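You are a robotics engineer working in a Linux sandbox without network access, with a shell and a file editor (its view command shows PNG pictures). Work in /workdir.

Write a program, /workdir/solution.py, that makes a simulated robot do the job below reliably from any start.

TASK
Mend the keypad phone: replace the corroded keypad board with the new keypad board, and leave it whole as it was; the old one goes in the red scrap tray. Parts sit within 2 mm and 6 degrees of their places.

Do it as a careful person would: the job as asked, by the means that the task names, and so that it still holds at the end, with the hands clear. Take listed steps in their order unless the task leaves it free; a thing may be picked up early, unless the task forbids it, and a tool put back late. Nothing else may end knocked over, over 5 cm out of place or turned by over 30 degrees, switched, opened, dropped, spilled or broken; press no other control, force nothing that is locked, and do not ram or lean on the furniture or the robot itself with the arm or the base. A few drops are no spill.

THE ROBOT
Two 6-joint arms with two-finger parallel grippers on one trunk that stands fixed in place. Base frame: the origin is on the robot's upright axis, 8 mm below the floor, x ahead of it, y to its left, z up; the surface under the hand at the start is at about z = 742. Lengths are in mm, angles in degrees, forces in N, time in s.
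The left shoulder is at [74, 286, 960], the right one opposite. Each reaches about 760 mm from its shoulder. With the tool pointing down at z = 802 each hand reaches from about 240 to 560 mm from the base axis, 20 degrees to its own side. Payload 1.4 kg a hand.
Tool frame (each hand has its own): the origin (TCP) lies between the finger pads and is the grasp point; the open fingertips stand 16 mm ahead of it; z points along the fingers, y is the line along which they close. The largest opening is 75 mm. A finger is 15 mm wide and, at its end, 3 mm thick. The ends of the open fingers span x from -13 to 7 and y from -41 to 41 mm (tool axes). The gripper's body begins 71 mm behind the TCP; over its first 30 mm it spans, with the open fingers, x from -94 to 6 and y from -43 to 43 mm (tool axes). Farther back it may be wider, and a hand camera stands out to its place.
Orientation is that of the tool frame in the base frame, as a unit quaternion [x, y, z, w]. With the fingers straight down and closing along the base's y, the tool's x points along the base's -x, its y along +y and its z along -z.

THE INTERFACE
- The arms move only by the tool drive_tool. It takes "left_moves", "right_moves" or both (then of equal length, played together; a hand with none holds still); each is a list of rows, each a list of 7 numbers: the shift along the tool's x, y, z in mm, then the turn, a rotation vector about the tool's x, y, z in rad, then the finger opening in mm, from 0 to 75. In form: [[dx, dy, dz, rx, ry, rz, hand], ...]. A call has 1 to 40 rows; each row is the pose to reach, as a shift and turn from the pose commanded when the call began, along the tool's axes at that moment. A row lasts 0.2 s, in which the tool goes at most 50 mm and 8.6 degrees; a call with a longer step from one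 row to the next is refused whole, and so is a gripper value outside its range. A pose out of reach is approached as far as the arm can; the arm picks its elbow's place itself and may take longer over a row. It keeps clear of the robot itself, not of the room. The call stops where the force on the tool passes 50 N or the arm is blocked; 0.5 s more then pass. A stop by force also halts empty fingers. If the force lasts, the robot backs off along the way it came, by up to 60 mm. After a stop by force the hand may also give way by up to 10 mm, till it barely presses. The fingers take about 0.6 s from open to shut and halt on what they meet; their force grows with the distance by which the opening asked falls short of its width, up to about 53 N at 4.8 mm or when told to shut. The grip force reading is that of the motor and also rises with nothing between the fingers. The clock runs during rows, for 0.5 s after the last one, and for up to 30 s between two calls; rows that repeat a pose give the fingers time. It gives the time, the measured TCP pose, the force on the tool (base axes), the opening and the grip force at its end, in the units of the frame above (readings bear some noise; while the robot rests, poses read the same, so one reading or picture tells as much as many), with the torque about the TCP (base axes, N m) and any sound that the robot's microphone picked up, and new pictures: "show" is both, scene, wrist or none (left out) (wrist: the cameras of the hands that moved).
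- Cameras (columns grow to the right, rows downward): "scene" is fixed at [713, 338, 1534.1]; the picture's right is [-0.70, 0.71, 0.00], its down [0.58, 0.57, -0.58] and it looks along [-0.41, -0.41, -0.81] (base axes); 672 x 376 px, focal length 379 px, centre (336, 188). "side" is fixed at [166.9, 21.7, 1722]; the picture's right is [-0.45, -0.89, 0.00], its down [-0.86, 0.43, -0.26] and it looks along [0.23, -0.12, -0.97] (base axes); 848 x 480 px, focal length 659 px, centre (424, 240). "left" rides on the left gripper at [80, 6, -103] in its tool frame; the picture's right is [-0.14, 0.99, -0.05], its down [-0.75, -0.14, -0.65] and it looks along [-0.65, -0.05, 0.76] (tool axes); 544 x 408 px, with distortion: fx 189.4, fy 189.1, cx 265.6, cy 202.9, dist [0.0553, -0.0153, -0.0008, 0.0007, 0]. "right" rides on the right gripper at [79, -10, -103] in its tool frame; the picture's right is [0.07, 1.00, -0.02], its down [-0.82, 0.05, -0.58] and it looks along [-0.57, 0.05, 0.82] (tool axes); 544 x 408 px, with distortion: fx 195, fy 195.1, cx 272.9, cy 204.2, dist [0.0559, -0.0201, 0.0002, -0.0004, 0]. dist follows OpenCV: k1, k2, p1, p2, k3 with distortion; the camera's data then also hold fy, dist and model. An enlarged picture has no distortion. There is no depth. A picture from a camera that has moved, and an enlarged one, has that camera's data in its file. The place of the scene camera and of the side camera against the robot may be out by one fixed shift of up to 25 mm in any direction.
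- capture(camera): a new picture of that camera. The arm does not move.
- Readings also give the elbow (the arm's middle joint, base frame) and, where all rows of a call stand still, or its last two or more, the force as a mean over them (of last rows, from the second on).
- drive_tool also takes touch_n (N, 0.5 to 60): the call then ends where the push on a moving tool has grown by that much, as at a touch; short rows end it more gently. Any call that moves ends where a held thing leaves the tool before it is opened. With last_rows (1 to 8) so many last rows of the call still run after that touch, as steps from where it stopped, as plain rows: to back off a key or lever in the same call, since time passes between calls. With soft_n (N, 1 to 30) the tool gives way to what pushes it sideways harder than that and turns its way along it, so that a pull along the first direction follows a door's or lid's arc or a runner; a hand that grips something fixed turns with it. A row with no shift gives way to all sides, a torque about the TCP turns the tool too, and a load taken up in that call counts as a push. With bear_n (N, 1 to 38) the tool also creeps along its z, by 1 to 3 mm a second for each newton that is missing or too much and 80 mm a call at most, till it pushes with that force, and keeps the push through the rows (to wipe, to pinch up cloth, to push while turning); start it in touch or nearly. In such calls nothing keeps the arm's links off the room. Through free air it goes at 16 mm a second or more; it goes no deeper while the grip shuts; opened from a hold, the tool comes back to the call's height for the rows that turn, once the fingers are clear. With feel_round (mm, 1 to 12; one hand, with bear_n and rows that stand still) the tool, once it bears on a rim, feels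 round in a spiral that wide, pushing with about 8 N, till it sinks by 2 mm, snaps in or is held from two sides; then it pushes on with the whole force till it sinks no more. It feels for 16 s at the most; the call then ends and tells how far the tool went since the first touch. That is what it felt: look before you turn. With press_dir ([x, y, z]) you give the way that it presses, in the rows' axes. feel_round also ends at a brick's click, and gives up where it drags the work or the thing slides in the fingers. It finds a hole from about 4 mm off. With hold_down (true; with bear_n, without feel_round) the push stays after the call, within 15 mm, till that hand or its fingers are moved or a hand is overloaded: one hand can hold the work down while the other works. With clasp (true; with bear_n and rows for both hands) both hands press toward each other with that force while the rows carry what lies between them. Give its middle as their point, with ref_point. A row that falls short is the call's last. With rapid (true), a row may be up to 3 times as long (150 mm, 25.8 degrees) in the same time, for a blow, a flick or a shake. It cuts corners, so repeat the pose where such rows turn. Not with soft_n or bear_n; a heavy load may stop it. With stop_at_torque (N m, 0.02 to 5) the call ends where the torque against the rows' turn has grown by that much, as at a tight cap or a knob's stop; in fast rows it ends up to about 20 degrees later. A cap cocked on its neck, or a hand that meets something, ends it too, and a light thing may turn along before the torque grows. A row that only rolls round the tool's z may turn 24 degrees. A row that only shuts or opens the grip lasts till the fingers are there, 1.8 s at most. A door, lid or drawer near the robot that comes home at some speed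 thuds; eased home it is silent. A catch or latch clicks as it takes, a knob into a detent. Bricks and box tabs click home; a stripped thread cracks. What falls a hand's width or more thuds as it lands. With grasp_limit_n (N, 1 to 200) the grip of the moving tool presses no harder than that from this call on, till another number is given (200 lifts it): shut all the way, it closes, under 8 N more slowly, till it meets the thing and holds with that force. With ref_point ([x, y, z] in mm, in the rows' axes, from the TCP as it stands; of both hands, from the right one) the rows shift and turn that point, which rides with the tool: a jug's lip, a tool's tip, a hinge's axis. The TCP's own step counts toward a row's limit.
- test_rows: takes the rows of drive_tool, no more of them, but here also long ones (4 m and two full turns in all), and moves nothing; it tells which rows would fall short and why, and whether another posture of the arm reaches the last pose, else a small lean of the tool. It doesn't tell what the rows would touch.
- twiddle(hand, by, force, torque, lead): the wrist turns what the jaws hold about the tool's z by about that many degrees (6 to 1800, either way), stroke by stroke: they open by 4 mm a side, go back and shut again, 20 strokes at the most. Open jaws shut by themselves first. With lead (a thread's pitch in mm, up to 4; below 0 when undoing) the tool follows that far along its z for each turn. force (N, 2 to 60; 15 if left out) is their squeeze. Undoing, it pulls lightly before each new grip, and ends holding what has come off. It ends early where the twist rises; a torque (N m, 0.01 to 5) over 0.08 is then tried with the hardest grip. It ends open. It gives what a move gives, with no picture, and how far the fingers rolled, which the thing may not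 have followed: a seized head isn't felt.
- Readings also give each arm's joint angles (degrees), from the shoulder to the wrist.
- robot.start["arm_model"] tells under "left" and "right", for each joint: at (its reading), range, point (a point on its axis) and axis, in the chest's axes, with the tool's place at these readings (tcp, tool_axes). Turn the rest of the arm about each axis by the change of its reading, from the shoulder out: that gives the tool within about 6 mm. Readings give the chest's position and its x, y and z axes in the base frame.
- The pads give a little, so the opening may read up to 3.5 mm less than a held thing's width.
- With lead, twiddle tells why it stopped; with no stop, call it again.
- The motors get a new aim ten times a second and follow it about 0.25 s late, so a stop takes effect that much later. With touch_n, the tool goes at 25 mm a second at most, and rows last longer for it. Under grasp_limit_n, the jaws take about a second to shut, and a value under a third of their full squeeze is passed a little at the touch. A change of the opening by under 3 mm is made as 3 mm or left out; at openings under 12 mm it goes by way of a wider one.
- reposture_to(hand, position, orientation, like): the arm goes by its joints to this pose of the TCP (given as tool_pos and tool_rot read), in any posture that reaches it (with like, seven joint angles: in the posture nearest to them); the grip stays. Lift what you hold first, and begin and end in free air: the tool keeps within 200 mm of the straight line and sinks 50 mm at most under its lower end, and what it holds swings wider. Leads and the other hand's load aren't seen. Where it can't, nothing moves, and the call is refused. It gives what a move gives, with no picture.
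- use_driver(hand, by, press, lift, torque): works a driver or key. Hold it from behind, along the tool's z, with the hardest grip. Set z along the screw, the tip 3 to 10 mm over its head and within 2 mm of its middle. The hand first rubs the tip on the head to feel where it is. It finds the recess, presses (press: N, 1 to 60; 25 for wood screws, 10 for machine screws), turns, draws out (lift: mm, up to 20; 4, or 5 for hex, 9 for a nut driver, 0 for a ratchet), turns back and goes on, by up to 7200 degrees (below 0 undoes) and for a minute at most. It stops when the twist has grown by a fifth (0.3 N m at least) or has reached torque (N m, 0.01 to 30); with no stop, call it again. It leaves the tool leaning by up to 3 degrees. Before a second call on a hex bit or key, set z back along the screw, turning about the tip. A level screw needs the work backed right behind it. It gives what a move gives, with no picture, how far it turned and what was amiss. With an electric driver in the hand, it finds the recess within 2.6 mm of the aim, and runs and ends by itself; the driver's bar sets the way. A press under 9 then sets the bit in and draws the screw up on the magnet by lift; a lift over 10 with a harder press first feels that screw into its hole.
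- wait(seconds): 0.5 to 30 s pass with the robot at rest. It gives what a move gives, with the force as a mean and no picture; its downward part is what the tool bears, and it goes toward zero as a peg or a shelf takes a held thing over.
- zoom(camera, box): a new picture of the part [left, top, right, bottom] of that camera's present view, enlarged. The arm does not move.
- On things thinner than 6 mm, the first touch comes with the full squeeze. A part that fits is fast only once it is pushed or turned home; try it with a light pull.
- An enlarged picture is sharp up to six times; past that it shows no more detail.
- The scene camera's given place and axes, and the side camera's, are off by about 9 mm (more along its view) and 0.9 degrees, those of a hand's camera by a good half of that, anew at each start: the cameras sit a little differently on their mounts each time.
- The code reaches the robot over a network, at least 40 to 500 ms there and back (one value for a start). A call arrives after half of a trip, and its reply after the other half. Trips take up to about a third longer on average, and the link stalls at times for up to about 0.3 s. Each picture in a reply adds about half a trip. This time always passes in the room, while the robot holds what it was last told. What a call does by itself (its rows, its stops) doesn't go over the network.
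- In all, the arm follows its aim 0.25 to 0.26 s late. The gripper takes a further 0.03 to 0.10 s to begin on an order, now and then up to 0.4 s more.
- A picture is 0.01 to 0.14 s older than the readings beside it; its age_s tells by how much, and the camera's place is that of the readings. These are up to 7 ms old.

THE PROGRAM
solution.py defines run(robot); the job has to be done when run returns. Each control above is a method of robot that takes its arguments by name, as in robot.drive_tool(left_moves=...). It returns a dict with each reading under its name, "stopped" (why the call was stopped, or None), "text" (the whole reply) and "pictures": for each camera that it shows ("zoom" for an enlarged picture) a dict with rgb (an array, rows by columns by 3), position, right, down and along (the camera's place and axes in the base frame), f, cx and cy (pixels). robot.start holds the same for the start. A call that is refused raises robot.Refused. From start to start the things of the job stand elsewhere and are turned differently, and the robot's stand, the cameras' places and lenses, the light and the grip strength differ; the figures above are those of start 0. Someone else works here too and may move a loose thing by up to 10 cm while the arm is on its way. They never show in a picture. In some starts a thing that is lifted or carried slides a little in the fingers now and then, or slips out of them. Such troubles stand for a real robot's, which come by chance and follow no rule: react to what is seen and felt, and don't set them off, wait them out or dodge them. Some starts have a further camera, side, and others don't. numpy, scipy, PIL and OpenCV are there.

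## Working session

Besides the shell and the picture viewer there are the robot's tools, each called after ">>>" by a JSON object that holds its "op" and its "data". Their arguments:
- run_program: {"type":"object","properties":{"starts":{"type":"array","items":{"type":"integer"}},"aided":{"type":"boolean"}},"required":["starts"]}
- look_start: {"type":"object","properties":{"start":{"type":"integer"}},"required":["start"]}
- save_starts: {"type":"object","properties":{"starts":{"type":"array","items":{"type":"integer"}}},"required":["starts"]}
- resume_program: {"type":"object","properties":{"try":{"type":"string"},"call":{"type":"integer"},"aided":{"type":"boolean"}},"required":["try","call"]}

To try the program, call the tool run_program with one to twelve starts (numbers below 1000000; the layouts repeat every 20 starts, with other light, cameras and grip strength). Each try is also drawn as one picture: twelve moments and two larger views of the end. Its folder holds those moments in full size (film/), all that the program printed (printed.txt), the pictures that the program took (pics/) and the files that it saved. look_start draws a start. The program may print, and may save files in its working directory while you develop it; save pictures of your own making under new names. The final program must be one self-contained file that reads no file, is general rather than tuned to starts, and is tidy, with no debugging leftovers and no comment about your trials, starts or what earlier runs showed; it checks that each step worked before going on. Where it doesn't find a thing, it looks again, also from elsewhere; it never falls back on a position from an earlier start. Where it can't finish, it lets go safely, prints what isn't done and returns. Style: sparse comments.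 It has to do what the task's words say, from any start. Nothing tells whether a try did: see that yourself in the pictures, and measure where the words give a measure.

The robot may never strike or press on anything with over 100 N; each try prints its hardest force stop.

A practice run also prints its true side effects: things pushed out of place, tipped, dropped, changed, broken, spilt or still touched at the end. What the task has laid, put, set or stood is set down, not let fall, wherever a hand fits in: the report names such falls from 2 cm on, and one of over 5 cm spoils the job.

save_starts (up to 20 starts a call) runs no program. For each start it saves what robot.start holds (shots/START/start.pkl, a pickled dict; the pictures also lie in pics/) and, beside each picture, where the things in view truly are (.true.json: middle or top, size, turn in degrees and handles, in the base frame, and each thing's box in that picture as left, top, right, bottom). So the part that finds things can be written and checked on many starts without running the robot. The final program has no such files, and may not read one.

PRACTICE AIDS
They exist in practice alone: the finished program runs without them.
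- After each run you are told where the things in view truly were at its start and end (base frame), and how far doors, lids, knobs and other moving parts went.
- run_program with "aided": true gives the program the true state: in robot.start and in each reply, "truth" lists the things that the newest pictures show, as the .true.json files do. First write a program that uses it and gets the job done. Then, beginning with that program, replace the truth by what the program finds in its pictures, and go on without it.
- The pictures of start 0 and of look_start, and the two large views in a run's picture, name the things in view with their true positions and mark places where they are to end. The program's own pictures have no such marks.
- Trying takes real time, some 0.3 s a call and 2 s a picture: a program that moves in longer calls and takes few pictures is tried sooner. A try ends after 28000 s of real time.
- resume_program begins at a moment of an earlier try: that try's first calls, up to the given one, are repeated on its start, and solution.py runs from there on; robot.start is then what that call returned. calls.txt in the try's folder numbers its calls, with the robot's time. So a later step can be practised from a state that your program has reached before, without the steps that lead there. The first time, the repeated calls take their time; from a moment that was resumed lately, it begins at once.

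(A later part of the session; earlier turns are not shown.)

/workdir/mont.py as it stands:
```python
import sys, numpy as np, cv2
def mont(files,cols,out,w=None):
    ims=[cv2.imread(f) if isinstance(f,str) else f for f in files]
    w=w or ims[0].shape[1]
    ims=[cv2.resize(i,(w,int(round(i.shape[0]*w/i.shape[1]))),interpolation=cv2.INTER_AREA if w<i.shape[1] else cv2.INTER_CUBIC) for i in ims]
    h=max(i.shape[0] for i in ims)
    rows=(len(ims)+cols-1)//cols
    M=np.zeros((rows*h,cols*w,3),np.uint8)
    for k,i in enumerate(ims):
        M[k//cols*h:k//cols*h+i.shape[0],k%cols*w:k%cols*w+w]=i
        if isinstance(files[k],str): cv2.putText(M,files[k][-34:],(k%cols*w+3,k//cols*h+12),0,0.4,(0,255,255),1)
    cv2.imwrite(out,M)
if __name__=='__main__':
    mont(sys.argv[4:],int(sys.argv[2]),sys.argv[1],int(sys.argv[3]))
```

View /tmp/m86.jpg

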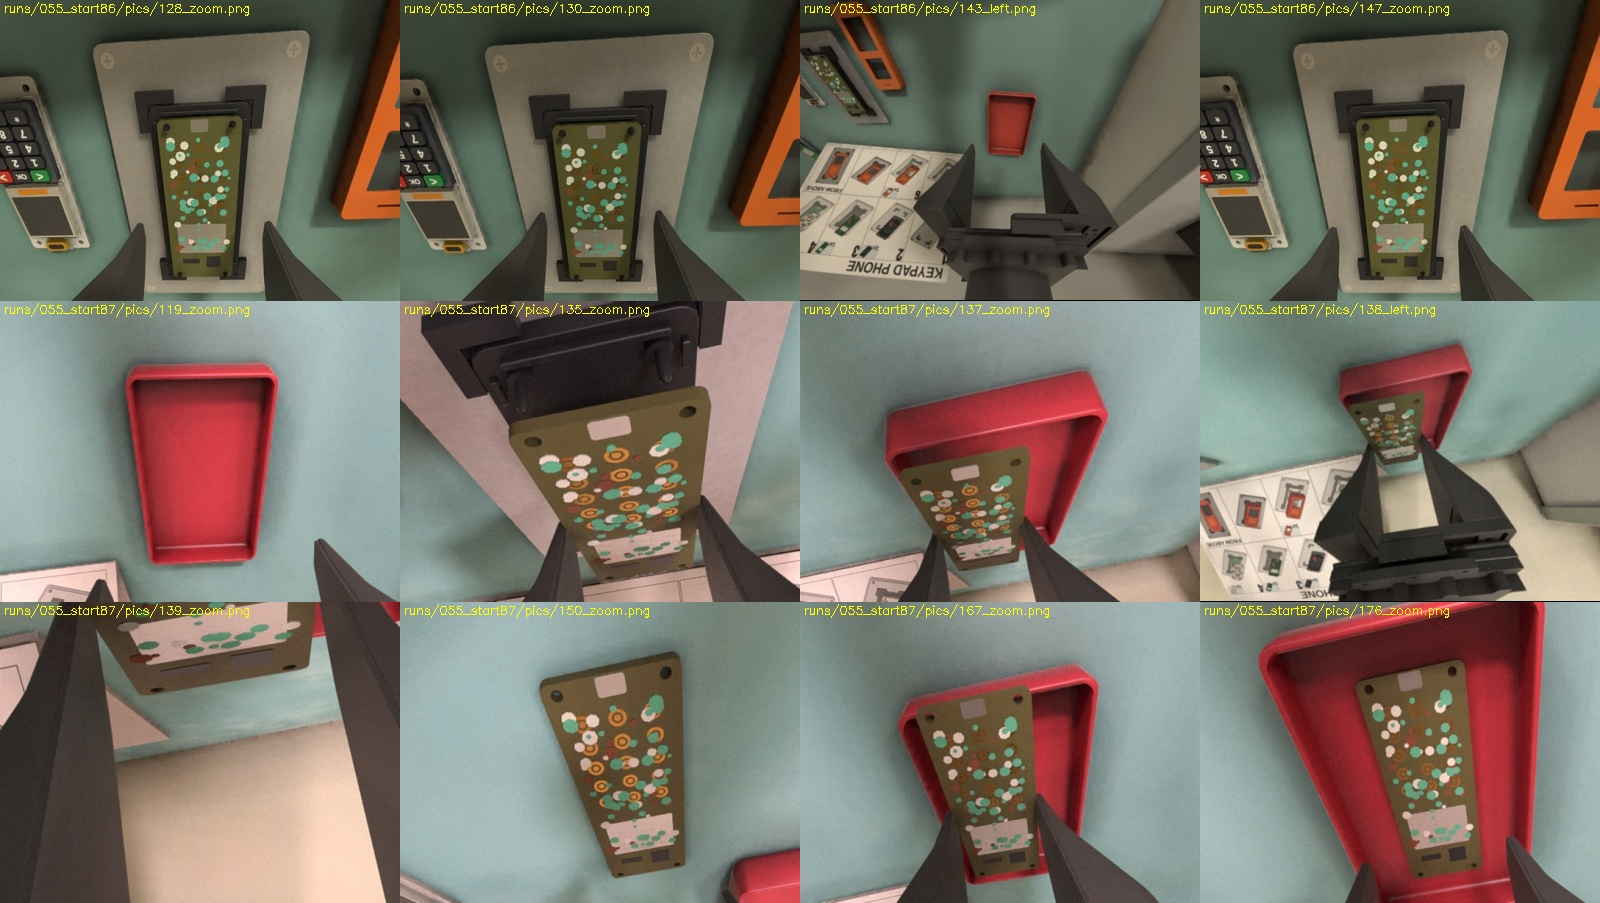

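>>> {"op": "run_program", "data": {"starts": [90,91,92,93,94,95,96,97,98,99]}}

```text
start 90: the program ran to its end; ended at 629 s after 235 calls; force stops 0; side effects: none; picture: runs/056_start90/film.png
truly, at the start (base frame, mm): new keypad board middle [522.0, -256.0, 748.0], turned 65.0 degrees; grey rubber keypad middle [408.0, 55.0, 766.0], turned -91.0 degrees; small phone display middle [453.0, 54.0, 764.0], turned -91.0 degrees; black back shell middle [431.0, 55.0, 754.0], turned -91.0 degrees; orange front cover middle [431.0, 55.0, 761.0], turned -91.0 degrees; scrap top [437.0, 320.0, 742.0], turned -89.0 degrees; red scrap tray middle [437.0, 320.0, 750.0], turned -89.0 degrees; narrow board rest middle [518.0, -258.0, 742.0], turned -134.0 degrees
truly, at the end (base frame, mm): new keypad board middle [431.0, 55.0, 756.0], turned -91.0 degrees; white mid frame middle [431.0, 55.0, 760.0], turned -91.0 degrees; grey rubber keypad middle [407.0, 55.0, 766.0], turned -91.0 degrees; small phone display middle [453.0, 54.0, 764.0], turned -91.0 degrees; gold earpiece middle [480.0, 54.0, 764.0], turned -91.0 degrees; black back shell middle [431.0, 55.0, 754.0], turned -91.0 degrees; orange front cover middle [431.0, 55.0, 761.0], turned -91.0 degrees; corroded keypad board middle [439.0, 319.0, 744.0], turned -89.0 degrees; scrap top [437.0, 320.0, 742.0], turned -89.0 degrees; red scrap tray middle [437.0, 320.0, 750.0], turned -89.0 degrees; privacy film pack middle [167.0, -620.0, 647.0], turned -1.0 degrees; narrow board rest middle [519.0, -256.0, 742.0], turned -133.0 degrees; screen glass pack middle [162.0, -651.0, 644.0], turned -2.0 degrees; earpiece pack middle [153.0, -682.0, 633.0], turned -1.0 degrees; privacy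 film pack middle [172.0, -710.0, 641.0], turned -2.0 degrees; lens guard pack middle [166.0, -739.0, 637.0], turned -1.0 degrees
The phone is mended and the corroded board is in the scrap tray.

start 91: the program ran to its end; ended at 601 s after 235 calls; force stops 0; side effects: none; picture: runs/056_start91/film.png
truly, at the start (base frame, mm): new keypad board middle [490.0, -78.0, 752.0], turned -83.0 degrees; grey rubber keypad middle [342.0, 144.0, 772.0], turned -77.0 degrees; small phone display middle [386.0, 154.0, 770.0], turned -77.0 degrees; black back shell middle [365.0, 149.0, 759.0], turned -77.0 degrees; orange front cover middle [365.0, 149.0, 766.0], turned -77.0 degrees; scrap top [291.0, 457.0, 747.0], turned -76.0 degrees; red scrap tray middle [291.0, 457.0, 755.0], turned -76.0 degrees; narrow board rest middle [490.0, -79.0, 747.0], turned -105.0 degrees; leaflet middle [659.0, 212.0, 885.0], turned -76.0 degrees
truly, at the end (base frame, mm): new keypad board middle [365.0, 149.0, 761.0], turned -77.0 degrees; white mid frame middle [365.0, 149.0, 766.0], turned -76.0 degrees; grey rubber keypad middle [342.0, 144.0, 771.0], turned -77.0 degrees; small phone display middle [387.0, 154.0, 770.0], turned -76.0 degrees; gold earpiece middle [414.0, 161.0, 770.0], turned -76.0 degrees; black back shell middle [365.0, 149.0, 759.0], turned -77.0 degrees; orange front cover middle [365.0, 149.0, 766.0], turned -76.0 degrees; corroded keypad board middle [293.0, 460.0, 748.0], turned -76.0 degrees; scrap top [288.0, 461.0, 747.0], turned -76.0 degrees; red scrap tray middle [288.0, 461.0, 755.0], turned -76.0 degrees; privacy film pack middle [278.0, -570.0, 651.0], turned 13.0 degrees; screen glass pack middle [281.0, -601.0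, 653.0], turned 12.0 degrees; earpiece pack middle [279.0, -634.0, 641.0], turned 13.0 degrees; privacy film pack middle [306.0, -656.0, 644.0], turned 12.0 degrees; lens guard pack middle [307.0, -685.0, 643.0], turned 13.0 degrees; narrow board rest middle [490.0, -79.0, 747.0], turned -105.0 degrees
The phone is mended and the corroded board is in the scrap tray.

start 92: the program ran to its end; ended at 568 s after 221 calls; force stops 0; side effects: none; picture: runs/056_start92/film.png
truly, at the start (base frame, mm): new keypad board middle [484.0, -292.0, 740.0], turned -101.0 degrees; grey rubber keypad middle [352.0, -21.0, 758.0], turned -96.0 degrees; small phone display middle [396.0, -25.0, 757.0], turned -96.0 degrees; black back shell middle [374.0, -23.0, 747.0], turned -96.0 degrees; orange front cover middle [374.0, -23.0, 753.0], turned -96.0 degrees; scrap top [431.0, 319.0, 734.0], turned -113.0 degrees; narrow board rest middle [486.0, -293.0, 734.0], turned -76.0 degrees; red scrap tray middle [431.0, 319.0, 742.0], turned -113.0 degrees; leaflet middle [613.0, -21.0, 858.0], turned -100.0 degrees
truly, at the end (base frame, mm): new keypad board middle [374.0, -23.0, 748.0], turned -96.0 degrees; white mid frame middle [374.0, -23.0, 753.0], turned -96.0 degrees; grey rubber keypad middle [351.0, -21.0, 758.0], turned -96.0 degrees; small phone display middle [396.0, -25.0, 757.0], turned -96.0 degrees; gold earpiece middle [424.0, -28.0, 757.0], turned -88.0 degrees; black back shell middle [374.0, -23.0, 747.0], turned -96.0 degrees; orange front cover middle [374.0, -23.0, 753.0], turned -96.0 degrees; corroded keypad board middle [432.0, 322.0, 736.0], turned -113.0 degrees; scrap top [431.0, 319.0, 734.0], turned -113.0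 degrees; red scrap tray middle [431.0, 319.0, 742.0], turned -113.0 degrees; narrow board rest middle [486.0, -293.0, 734.0], turned -76.0 degrees; privacy film pack middle [54.0, -673.0, 639.0], turned -6.0 degrees
The phone is mended and the corroded board is in the scrap tray.

start 93: the program ran to its end; ended at 527 s after 204 calls; force stops 0; side effects: none; picture: runs/056_start93/film.png
truly, at the start (base frame, mm): new keypad board middle [335.0, -173.0, 748.0], turned -79.0 degrees; grey rubber keypad middle [284.0, 18.0, 766.0], turned -100.0 degrees; small phone display middle [327.0, 11.0, 764.0], turned -100.0 degrees; black back shell middle [306.0, 14.0, 755.0], turned -100.0 degrees; orange front cover middle [306.0, 14.0, 761.0], turned -100.0 degrees; scrap top [471.0, 310.0, 743.0], turned -92.0 degrees; narrow board rest middle [332.0, -175.0, 743.0], turned -53.0 degrees; leaflet middle [542.0, -31.0, 881.0], turned -100.0 degrees; red scrap tray middle [471.0, 310.0, 751.0], turned -92.0 degrees
truly, at the end (base frame, mm): new keypad board middle [306.0, 15.0, 756.0], turned -100.0 degrees; white mid frame middle [306.0, 15.0, 761.0], turned -100.0 degrees; grey rubber keypad middle [284.0, 19.0, 766.0], turned -100.0 degrees; small phone display middle [327.0, 11.0, 764.0], turned -100.0 degrees; gold earpiece middle [353.0, 6.0, 764.0], turned -100.0 degrees; black back shell middle [306.0, 14.0, 755.0], turned -100.0 degrees; orange front cover middle [306.0, 14.0, 761.0], turned -101.0 degrees; corroded keypad board middle [464.0, 314.0, 744.0], turned -93.0 degrees; scrap top [471.0, 315.0, 743.0], turned -93.0 degrees; red scrap tray middle [471.0, 315.0, 751.0], turned -93.0 degrees; narrow board rest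 middle [332.0, -175.0, 743.0], turned -53.0 degrees; coiled cable middle [451.0, 708.0, 910.0]; privacy film pack middle [-63.0, -609.0, 647.0], turned -11.0 degrees
truly, parts that move: bottom right small parts cabinet drawer slides from 0 (shut) to 125 (open) mm: 0 at the start, 0 to 0 on the way, 0 at the end; third right small parts cabinet drawer slides from 0 (shut) to 125 (open) mm: 0 at the start, 0 to 0 on the way, 0 at the end
The phone is mended and the corroded board is in the scrap tray.

start 94: the program ran to its end; ended at 625 s after 234 calls; force stops 0; side effects: none; picture: runs/056_start94/film.png
truly, at the start (base frame, mm): new keypad board middle [494.0, -241.0, 749.0], turned 96.0 degrees; grey rubber keypad middle [400.0, 99.0, 767.0], turned -84.0 degrees; small phone display middle [443.0, 104.0, 766.0], turned -84.0 degrees; black back shell middle [422.0, 102.0, 756.0], turned -84.0 degrees; orange front cover middle [422.0, 102.0, 762.0], turned -84.0 degrees; scrap top [589.0, 445.0, 744.0], turned -72.0 degrees; leaflet middle [652.0, 122.0, 878.0], turned -81.0 degrees; narrow board rest middle [493.0, -237.0, 744.0], turned -86.0 degrees; red scrap tray middle [589.0, 445.0, 752.0], turned -72.0 degrees
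truly, at the end (base frame, mm): new keypad board middle [422.0, 102.0, 758.0], turned -84.0 degrees; grey rubber keypad middle [400.0, 100.0, 767.0], turned -84.0 degrees; small phone display middle [443.0, 104.0, 766.0], turned -84.0 degrees; black back shell middle [422.0, 102.0, 756.0], turned -84.0 degrees; orange front cover middle [422.0, 102.0, 762.0], turned -83.0 degrees; corroded keypad board middle [590.0, 447.0, 746.0], turned -71.0 degrees; scrap top [588.0, 447.0, 744.0], turned -71.0 degrees; privacy film pack middle [249.0, -602.0, 647.0], turned 6.0 degrees; narrow board rest middle [493.0, -237.0, 744.0], turned -86.0 degrees; screen glass pack middle [248.0, -633.0, 649.0], turned 5.0 degrees; red scrap tray middle [588.0, 447.0, 752.0], turned -71.0 degrees; earpiece pack middle [243.0, -665.0, 634.0], turned 6.0 degrees; privacy film pack middle [266.0, -690.0, 643.0], turned 5.0 degrees; lens guard pack middle [264.0, -719.0, 641.0], turned 6.0 degrees
truly, parts that move: bottom right small parts cabinet drawer slides from 0 (shut) to 125 (open) mm: 0 at the start, 0 to 0 on the way, 0 at the end; third right small parts cabinet drawer slides from 0 (shut) to 125 (open) mm: 0 at the start, 0 to 0 on the way, 0 at the end
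Snag: the grip on the new board is 0.0 mm wide.
The phone is mended and the corroded board is in the scrap tray.

start 95: the program ran to its end; ended at 669 s after 250 calls; force stops 0; side effects: none; picture: runs/056_start95/film.png
truly, at the start (base frame, mm): new keypad board middle [461.0, -362.0, 745.0], turned 73.0 degrees; grey rubber keypad middle [335.0, -80.0, 763.0], turned -81.0 degrees; small phone display middle [379.0, -74.0, 761.0], turned -81.0 degrees; black back shell middle [358.0, -77.0, 751.0], turned -81.0 degrees; orange front cover middle [358.0, -77.0, 758.0], turned -81.0 degrees; scrap top [461.0, 296.0, 739.0], turned -55.0 degrees; leaflet middle [605.0, -35.0, 876.0], turned -81.0 degrees; narrow board rest middle [462.0, -364.0, 739.0], turned -82.0 degrees; red scrap tray middle [461.0, 296.0, 747.0], turned -55.0 degrees
truly, at the end (base frame, mm): new keypad board middle [358.0, -77.0, 753.0], turned -81.0 degrees; grey rubber keypad middle [335.0, -80.0, 763.0], turned -81.0 degrees; small phone display middle [379.0, -74.0, 761.0], turned -81.0 degrees; black back shell middle [358.0, -77.0, 751.0], turned -81.0 degrees; orange front cover middle [358.0, -77.0, 758.0], turned -82.0 degrees; corroded keypad board middle [460.0, 295.0, 741.0], turned -55.0 degrees; scrap top [461.0, 296.0, 739.0], turned -55.0 degrees; narrow board rest middle [462.0, -363.0, 739.0], turned -82.0 degrees; red scrap tray middle [461.0, 296.0, 747.0], turned -55.0 degrees; bottom right small parts cabinet drawer middle [425.0, 676.0, 929.0], slid to 0.0 (shut 0.0, open 125.0); third right small parts cabinet drawer middle [425.0, 676.0, 1002.0], slid to 0.0 (shut 0.0, open 125.0); top drawer middle [266.0, 799.0, 779.0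], slid to 0.0 (shut 0.0, open 475.0)
truly, parts that move: bottom right small parts cabinet drawer slides from 0 (shut) to 125 (open) mm: 0 at the start, 0 to 0 on the way, 0 at the end; third right small parts cabinet drawer slides from 0 (shut) to 125 (open) mm: 0 at the start, 0 to 0 on the way, 0 at the end; top drawer slides from 0 (shut) to 475 (open) mm: 0 at the start, 0 to 0 on the way, 0 at the end
Snag: the new board isn't seen where it was put.
The phone is mended and the corroded board is in the scrap tray.

start 96: the program ran to its end; ended at 577 s after 230 calls; force stops 0; side effects: none; picture: runs/056_start96/film.png
truly, at the start (base frame, mm): new keypad board middle [389.0, -222.0, 743.0], turned 99.0 degrees; grey rubber keypad middle [286.0, -18.0, 762.0], turned -85.0 degrees; small phone display middle [332.0, -14.0, 760.0], turned -85.0 degrees; black back shell middle [310.0, -16.0, 750.0], turned -85.0 degrees; orange front cover middle [310.0, -16.0, 757.0], turned -85.0 degrees; scrap top [410.0, 314.0, 737.0], turned -50.0 degrees; narrow board rest middle [388.0, -220.0, 737.0], turned -79.0 degrees; red scrap tray middle [410.0, 314.0, 745.0], turned -50.0 degrees; leaflet middle [566.0, 10.0, 865.0], turned -89.0 degrees
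truly, at the end (base frame, mm): new keypad board middle [310.0, -16.0, 752.0], turned -85.0 degrees; white mid frame middle [310.0, -16.0, 756.0], turned -85.0 degrees; grey rubber keypad middle [287.0, -19.0, 762.0], turned -85.0 degrees; small phone display middle [332.0, -14.0, 760.0], turned -85.0 degrees; gold earpiece middle [361.0, -11.0, 760.0], turned -85.0 degrees; black back shell middle [310.0, -16.0, 750.0], turned -85.0 degrees; orange front cover middle [310.0, -16.0, 757.0], turned -85.0 degrees; corroded keypad board middle [408.0, 316.0, 739.0], turned -50.0 degrees; scrap top [407.0, 316.0, 737.0], turned -50.0 degrees; red scrap tray middle [407.0, 316.0, 745.0], turned -50.0 degrees; narrow board rest middle [388.0, -220.0, 737.0], turned -79.0 degrees; coiled cable middle [245.0, 709.0, 904.0]; bottom right small parts cabinet drawer middle [423.0, 732.0, 927.0], slid to 0.0 (shut 0.0, open 125.0); third right small parts cabinet drawer middle [423.0, 732.0, 1000.0], slid to 0.0 (shut 0.0, open 125.0); second right small parts cabinet drawer middle [423.0, 732.0, 1073.0], slid to 0.0 (shut 0.0, open 125.0)
truly, parts that move: bottom right small parts cabinet drawer slides from 0 (shut) to 125 (open) mm: 0 at the start, 0 to 0 on the way, 0 at the end; third right small parts cabinet drawer slides from 0 (shut) to 125 (open) mm: 0 at the start, 0 to 0 on the way, 0 at the end; second right small parts cabinet drawer slides from 0 (shut) to 125 (open) mm: 0 at the start, 0 to 0 on the way, 0 at the end
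The phone is mended and the corroded board is in the scrap tray.

start 97: the program ran to its end; ended at 594 s after 233 calls; force stops 0; side effects: none; picture: runs/056_start97/film.png
truly, at the start (base frame, mm): new keypad board middle [485.0, -228.0, 748.0], turned 92.0 degrees; grey rubber keypad middle [325.0, 56.0, 766.0], turned -78.0 degrees; small phone display middle [369.0, 65.0, 764.0], turned -78.0 degrees; black back shell middle [348.0, 61.0, 754.0], turned -78.0 degrees; orange front cover middle [348.0, 61.0, 761.0], turned -78.0 degrees; scrap top [348.0, 318.0, 742.0], turned -87.0 degrees; red scrap tray middle [348.0, 318.0, 750.0], turned -87.0 degrees; narrow board rest middle [487.0, -230.0, 742.0], turned -88.0 degrees; leaflet middle [629.0, 110.0, 868.0], turned -82.0 degrees
truly, at the end (base frame, mm): new keypad board middle [348.0, 61.0, 756.0], turned -78.0 degrees; white mid frame middle [348.0, 61.0, 760.0], turned -78.0 degrees; grey rubber keypad middle [325.0, 57.0, 766.0], turned -78.0 degrees; small phone display middle [369.0, 65.0, 764.0], turned -78.0 degrees; gold earpiece middle [396.0, 71.0, 764.0], turned -78.0 degrees; black back shell middle [348.0, 61.0, 754.0], turned -78.0 degrees; orange front cover middle [348.0, 61.0, 761.0], turned -78.0 degrees; corroded keypad board middle [352.0, 319.0, 744.0], turned -87.0 degrees; scrap top [348.0, 318.0, 742.0], turned -87.0 degrees; red scrap tray middle [348.0, 318.0, 750.0], turned -87.0 degrees; narrow board rest middle [487.0, -230.0, 742.0], turned -88.0 degrees; coiled cable middle [186.0, 760.0, 909.0]; privacy film pack middle [239.0, -655.0, 648.0], turned 11.0 degrees; screen glass pack middle [241.0, -687.0, 644.0], turned 11.0 degrees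; earpiece pack middle [239.0, -719.0, 636.0], turned 11.0 degrees; bottom right small parts cabinet drawer middle [377.0, 817.0, 932.0], slid to 0.0 (shut 0.0, open 125.0)
truly, parts that move: bottom right small parts cabinet drawer slides from 0 (shut) to 125 (open) mm: 0 at the start, 0 to 0 on the way, 0 at the end; third right small parts cabinet drawer slides from 0 (shut) to 125 (open) mm: 0 at the start, 0 to 0 on the way, 0 at the end
The phone is mended and the corroded board is in the scrap tray.

start 98: the program ran to its end; ended at 606 s after 242 calls; force stops 0; side effects: none; picture: runs/056_start98/film.png
truly, at the start (base frame, mm): new keypad board middle [512.0, -342.0, 748.0], turned -92.0 degrees; grey rubber keypad middle [402.0, -7.0, 766.0], turned -88.0 degrees; small phone display middle [446.0, -6.0, 764.0], turned -88.0 degrees; black back shell middle [424.0, -6.0, 754.0], turned -88.0 degrees; orange front cover middle [424.0, -6.0, 760.0], turned -88.0 degrees; scrap top [419.0, 304.0, 742.0], turned -113.0 degrees; red scrap tray middle [419.0, 304.0, 750.0], turned -113.0 degrees; leaflet middle [695.0, 9.0, 873.0], turned -89.0 degrees; narrow board rest middle [509.0, -345.0, 742.0], turned -93.0 degrees
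truly, at the end (base frame, mm): new keypad board middle [425.0, -6.0, 756.0], turned -88.0 degrees; white mid frame middle [425.0, -6.0, 760.0], turned -88.0 degrees; grey rubber keypad middle [402.0, -8.0, 766.0], turned -88.0 degrees; small phone display middle [446.0, -6.0, 764.0], turned -88.0 degrees; gold earpiece middle [473.0, -5.0, 764.0], turned -88.0 degrees; black back shell middle [424.0, -6.0, 754.0], turned -88.0 degrees; orange front cover middle [424.0, -6.0, 760.0], turned -89.0 degrees; corroded keypad board middle [422.0, 304.0, 744.0], turned -113.0 degrees; scrap top [418.0, 305.0, 742.0], turned -113.0 degrees; red scrap tray middle [418.0, 305.0, 750.0], turned -113.0 degrees; narrow board rest middle [509.0, -345.0, 742.0], turned -93.0 degrees; coiled cable middle [442.0, 712.0, 910.0]; privacy film pack middle [195.0, -694.0, 648.0], turned 2.0 degrees; screen glass pack middle [191.0, -725.0, 649.0], turned 1.0 degrees
The phone is mended and the corroded board is in the scrap tray.

start 99: the program ran to its end; ended at 622 s after 241 calls; force stops 0; side effects: none; picture: runs/056_start99/film.png
truly, at the start (base frame, mm): new keypad board middle [519.0, -412.0, 741.0], turned 31.0 degrees; grey rubber keypad middle [384.0, -66.0, 759.0], turned -95.0 degrees; small phone display middle [429.0, -69.0, 758.0], turned -95.0 degrees; black back shell middle [407.0, -67.0, 748.0], turned -95.0 degrees; orange front cover middle [407.0, -67.0, 754.0], turned -95.0 degrees; scrap top [523.0, 201.0, 735.0], turned -101.0 degrees; leaflet middle [635.0, -102.0, 856.0], turned -100.0 degrees; narrow board rest middle [517.0, -411.0, 735.0], turned -128.0 degrees; red scrap tray middle [523.0, 201.0, 743.0], turned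 -101.0 degrees
truly, at the end (base frame, mm): new keypad board middle [407.0, -67.0, 749.0], turned -95.0 degrees; white mid frame middle [407.0, -67.0, 754.0], turned -95.0 degrees; grey rubber keypad middle [385.0, -66.0, 759.0], turned -95.0 degrees; small phone display middle [429.0, -69.0, 758.0], turned -95.0 degrees; gold earpiece middle [456.0, -72.0, 758.0], turned -95.0 degrees; black back shell middle [407.0, -67.0, 748.0], turned -95.0 degrees; orange front cover middle [407.0, -67.0, 754.0], turned -95.0 degrees; corroded keypad board middle [523.0, 204.0, 737.0], turned -101.0 degrees; scrap top [524.0, 203.0, 735.0], turned -101.0 degrees; coiled cable middle [462.0, 648.0, 902.0]; narrow board rest middle [517.0, -411.0, 735.0], turned -128.0 degrees; red scrap tray middle [524.0, 203.0, 743.0], turned -101.0 degrees
Snag: the phone holder isn't seen.
The phone is mended and the corroded board is in the scrap tray.
```

```bash
cd /workdir; ls runs/056_start92/pics | grep png | sed 's/.png//' | tr '\n' ' '; echo; cat mk.sh; ls; cat ed.py; cat dev.py
```

```text
000_left 000_right 000_scene 000_side 004_scene 008_right 009_zoom 012_zoom 013_right 015_zoom 018_zoom 019_zoom 023_zoom 029_zoom 031_left 032_zoom 035_zoom 036_zoom 040_zoom 045_left 046_zoom 047_zoom 052_right 053_zoom 056_zoom 058_zoom 065_zoom 084_zoom 088_zoom 090_zoom 098_zoom 101_zoom 103_zoom 111_zoom 113_zoom 119_zoom 124_left 125_zoom 127_zoom 130_zoom 136_zoom 138_zoom 146_zoom 149_zoom 151_zoom 154_zoom 158_zoom 161_zoom 163_zoom 165_zoom 167_zoom 169_zoom 172_zoom 174_zoom 177_zoom 181_zoom 183_zoom 187_zoom 190_zoom 192_zoom 194_zoom 196_zoom 198_zoom 201_zoom 203_zoom 206_zoom 210_zoom 211_zoom 212_zoom 213_zoom 215_zoom 217_zoom 219_zoom 224_zoom 226_zoom 228_zoom 230_zoom 232_zoom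 234_zoom 237_zoom 239_zoom 242_zoom 244_zoom 252_zoom 254_zoom 262_zoom 
#!/bin/sh
cd /workdir; cat src/*.py > final.py; if [ "$1" = f ]; then cp final.py solution.py; else cat final.py dev.py > solution.py; fi; python3 -c "import solution"
CM.pkl
F.pkl
P.pkl
TB.pkl
an6.py
an7.py
ba.py
bak
bev.py
dev.py
drop.py
drop2.py
drop3.py
drop4.py
e1.py
e2.py
e3.py
e4.py
e5.py
e6.py
e7.py
e8.py
e_.py
ed.py
final.py
fm.py
fr.py
frameT.pkl
grips.py
kin.py
kp.py
kp2.py
lay.py
lib0.py
lib1.py
lp.py
mk.sh
mock.py
mont.py
old
p1.py
pics
rect0.py
rid.py
rid2.py
rider.py
runs
sc.py
shots
shp.py
sl.py
solution.py
src
st.sh
start0
t1.py
t2.py
t3.py
two.py
two2.py
two3.py
two4.py
two5.py
two6.py
two7.py
view
x0.py
x1.py
x2.py
x3.py
x4.py
x5.py
def sub(f,a,b,n=1):
    f=f if '.' in f else {'a':'src/a_geom.py','b':'src/b_shapes.py','c':'src/c_vision.py','d':'src/d_hand.py','e':'src/e_eyes.py','f':'src/f_job.py'}[f]
    s=open(f).read(); assert s.count(a)==n,(f,s.count(a),a); open(f,'w').write(s.replace(a,b))


# ---- development hooks (not in the final program)
import pickle, traceback, time
np.set_printoptions(precision=1, suppress=True, linewidth=170)
_N=[0]; _CLK=[0]; _FITS=[]
def _p(T): return f"({T[0,3]:.1f},{T[1,3]:.1f},{T[2,3]:.1f} y{yaw_of(T):.1f} t{tilt_of(T):.1f})"
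def _draw(pic,shape,T,boxes):
    if not hasattr(pic,'im'): _N[0]+=1; pic.n=_N[0]; pic.im=cv2.resize(pic.rgb[...,::-1],None,fx=1.5,fy=1.5,interpolation=cv2.INTER_CUBIC); pic.fits=[]; pic.best=0.5
    e=Edges(pic,shape,T,boxes)
    if len(e.P):
        e.match(3); r=e.misfit(T)
        for uv,a,w in zip(e.uv,r,e.weight):
            cv2.circle(pic.im,tuple(np.rint(((uv+.5)*1.5-.5)*16).astype(int).tolist()),16,(0,255,0) if abs(a)<1.2 and w>0 else (255,0,255),-1,cv2.LINE_AA,4)
    cv2.imwrite(f'v{pic.n:03d}.jpg',pic.im)
_fit=fit
def fit(pic,shape,T,reach,boxes=lambda T:[],**k):
    R,q=_fit(pic,shape,T,reach,boxes,**k)
    if len(getattr(pic,'fits',()))>8 and q<max(pic.best+.02,.7): return R,q
    _draw(pic,shape,R,boxes)
    pic.fits.append((shape.astype('f'),T,reach,list(boxes(T)),k,R,q))
    pickle.dump(dict(rgb=cv2.imencode('.jpg',pic.rgb,[1,97,cv2.IMWRITE_JPEG_SAMPLING_FACTOR,cv2.IMWRITE_JPEG_SAMPLING_FACTOR_444])[1],f=pic.f,c=pic.c,hidden=cv2.imencode('.png',pic.hidden)[1],fits=pic.fits,pose=pic.pose),open(f'v{pic.n:03d}.pkl','wb'))
    return R,q
def _wrap(cls,name,before=None,after=None):
    f=getattr(cls,name)
    def g(self,*a,**k):
        if before: before(self,*a,**k)
        r=f(self,*a,**k)
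        if after: after(self,r,*a,**k)
        return r
    setattr(cls,name,g)
def _note(self,r,reply):
    _CLK[0]=reply['clock']; self.F=np.array(reply[self.name+'_force']); self.M=np.array(reply[self.name+'_wrist_torque'])
    for k in reply:
        if 'out of reach' in k: print('   !!',round(_CLK[0]),self.name,'SHORT',reply[k])
    if reply.get('heard') or reply.get('stopped'): print('   !!',round(_CLK[0]),self.name,reply.get('heard'),reply.get('stopped'),self.F)
_wrap(Hand,'note',after=_note)
_wrap(Hand,'go',after=lambda s,r,*t,**k: print('    go',s.name[0],_p(t[-1]@DOWN),'err',s.tool[:3,3]-t[-1][:3,3],gap(t[-1],s.tool)[3:],'short %.1f'%r,'F',s.F,''.join(x[:2] for x in k if k[x] is True),'e%d'%np.degrees(s.q[2])))
_wrap(Hand,'fingers',after=lambda s,r,o,**k: print('   fingers',round(o,1),s.width))
_wrap(Hand,'calibrate_eye',after=lambda s,r: print('  eye',s.name,r,s.eye[:3,3]))
_wrap(Bench,'measure',after=lambda s,r,h,pic,t,g,reach,**k: (len(pic.fits)<9 or r[1]>pic.best+.02) and (setattr(pic,'best',max(r[1],pic.best)) or True) and print('   v%03d'%pic.n,h.name[0],t.name,'r',reach,'q %.2f'%r[1],gap(g,r[0]),_p(r[0])))
def _look(s,r,h,t=None,**k):
    t=t or h.held
    if t and t is not s.tray and apart(t.pose,s.holder.pose)<30: print('     in holder',t.name,gap(s.seat(t),t.pose),np.array(t.off(s.seat(t))))
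_wrap(Bench,'look',after=_look)
_wrap(Bench,'touch_plate',after=lambda s,r,h,l: print('  scale',h.name,'%.4f'%s.touches[-1],'lean',l))
_wrap(Bench,'reconcile',after=lambda s,r: print('  holder',_p(s.holder.pose),*[np.degrees(h.offsets) for h in s.hands]))
def _d(a):
    return _p(a) if isinstance(a,np.ndarray) and a.shape==(4,4) else getattr(a,'name',a if isinstance(a,(int,float)) else '')
for _n in 'search spot slide pick put_on_table put_in_tray put_in_phone pull_cover press_cover empty_hands take_off scrap install'.split():
    _wrap(Repair,_n,before=lambda s,*a,_n=_n,**k: print('>',_n,*[_d(x) for x in a],'t',round(_CLK[0])))
_wrap(Hand,'bear',after=lambda s,r,f: print('   bear',s.name,f,s.F))
_wrap(Repair,'stance',after=lambda s,r: print('> stance',r[0].name,_p(r[1]@DOWN),None if r[2] is None else _p(r[2]@DOWN)))
_wrap(Repair,'keys_came_along',after=lambda s,r,h: print('> keys',r,'q %.2f'%s.last_picture.fits[-1][-1],gap(s.seat(s.keypad),h.camera@scaled(s.last_picture.fits[-1][-2],s.scale)),'cover',gap(s.seat(s.cover),s.cover.pose)))
_run=run
def run(robot):
    try: _run(robot)
    except Exception: print("CRASH",traceback.format_exc().replace("Traceback","Tb"))
    print('END t',round(_CLK[0]),'cpu',round(time.process_time()))
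    print('='*2400)
```

```bash
cd /workdir
P=runs/056_start92/pics; python mont.py /tmp/m92.jpg 4 480 $P/101_zoom.png $P/111_zoom.png $P/119_zoom.png $P/190_zoom.png $P/192_zoom.png $P/196_zoom.png $P/203_zoom.png $P/206_zoom.png $P/210_zoom.png $P/213_zoom.png $P/215_zoom.png $P/226_zoom.png
```

```text
(no output)
```

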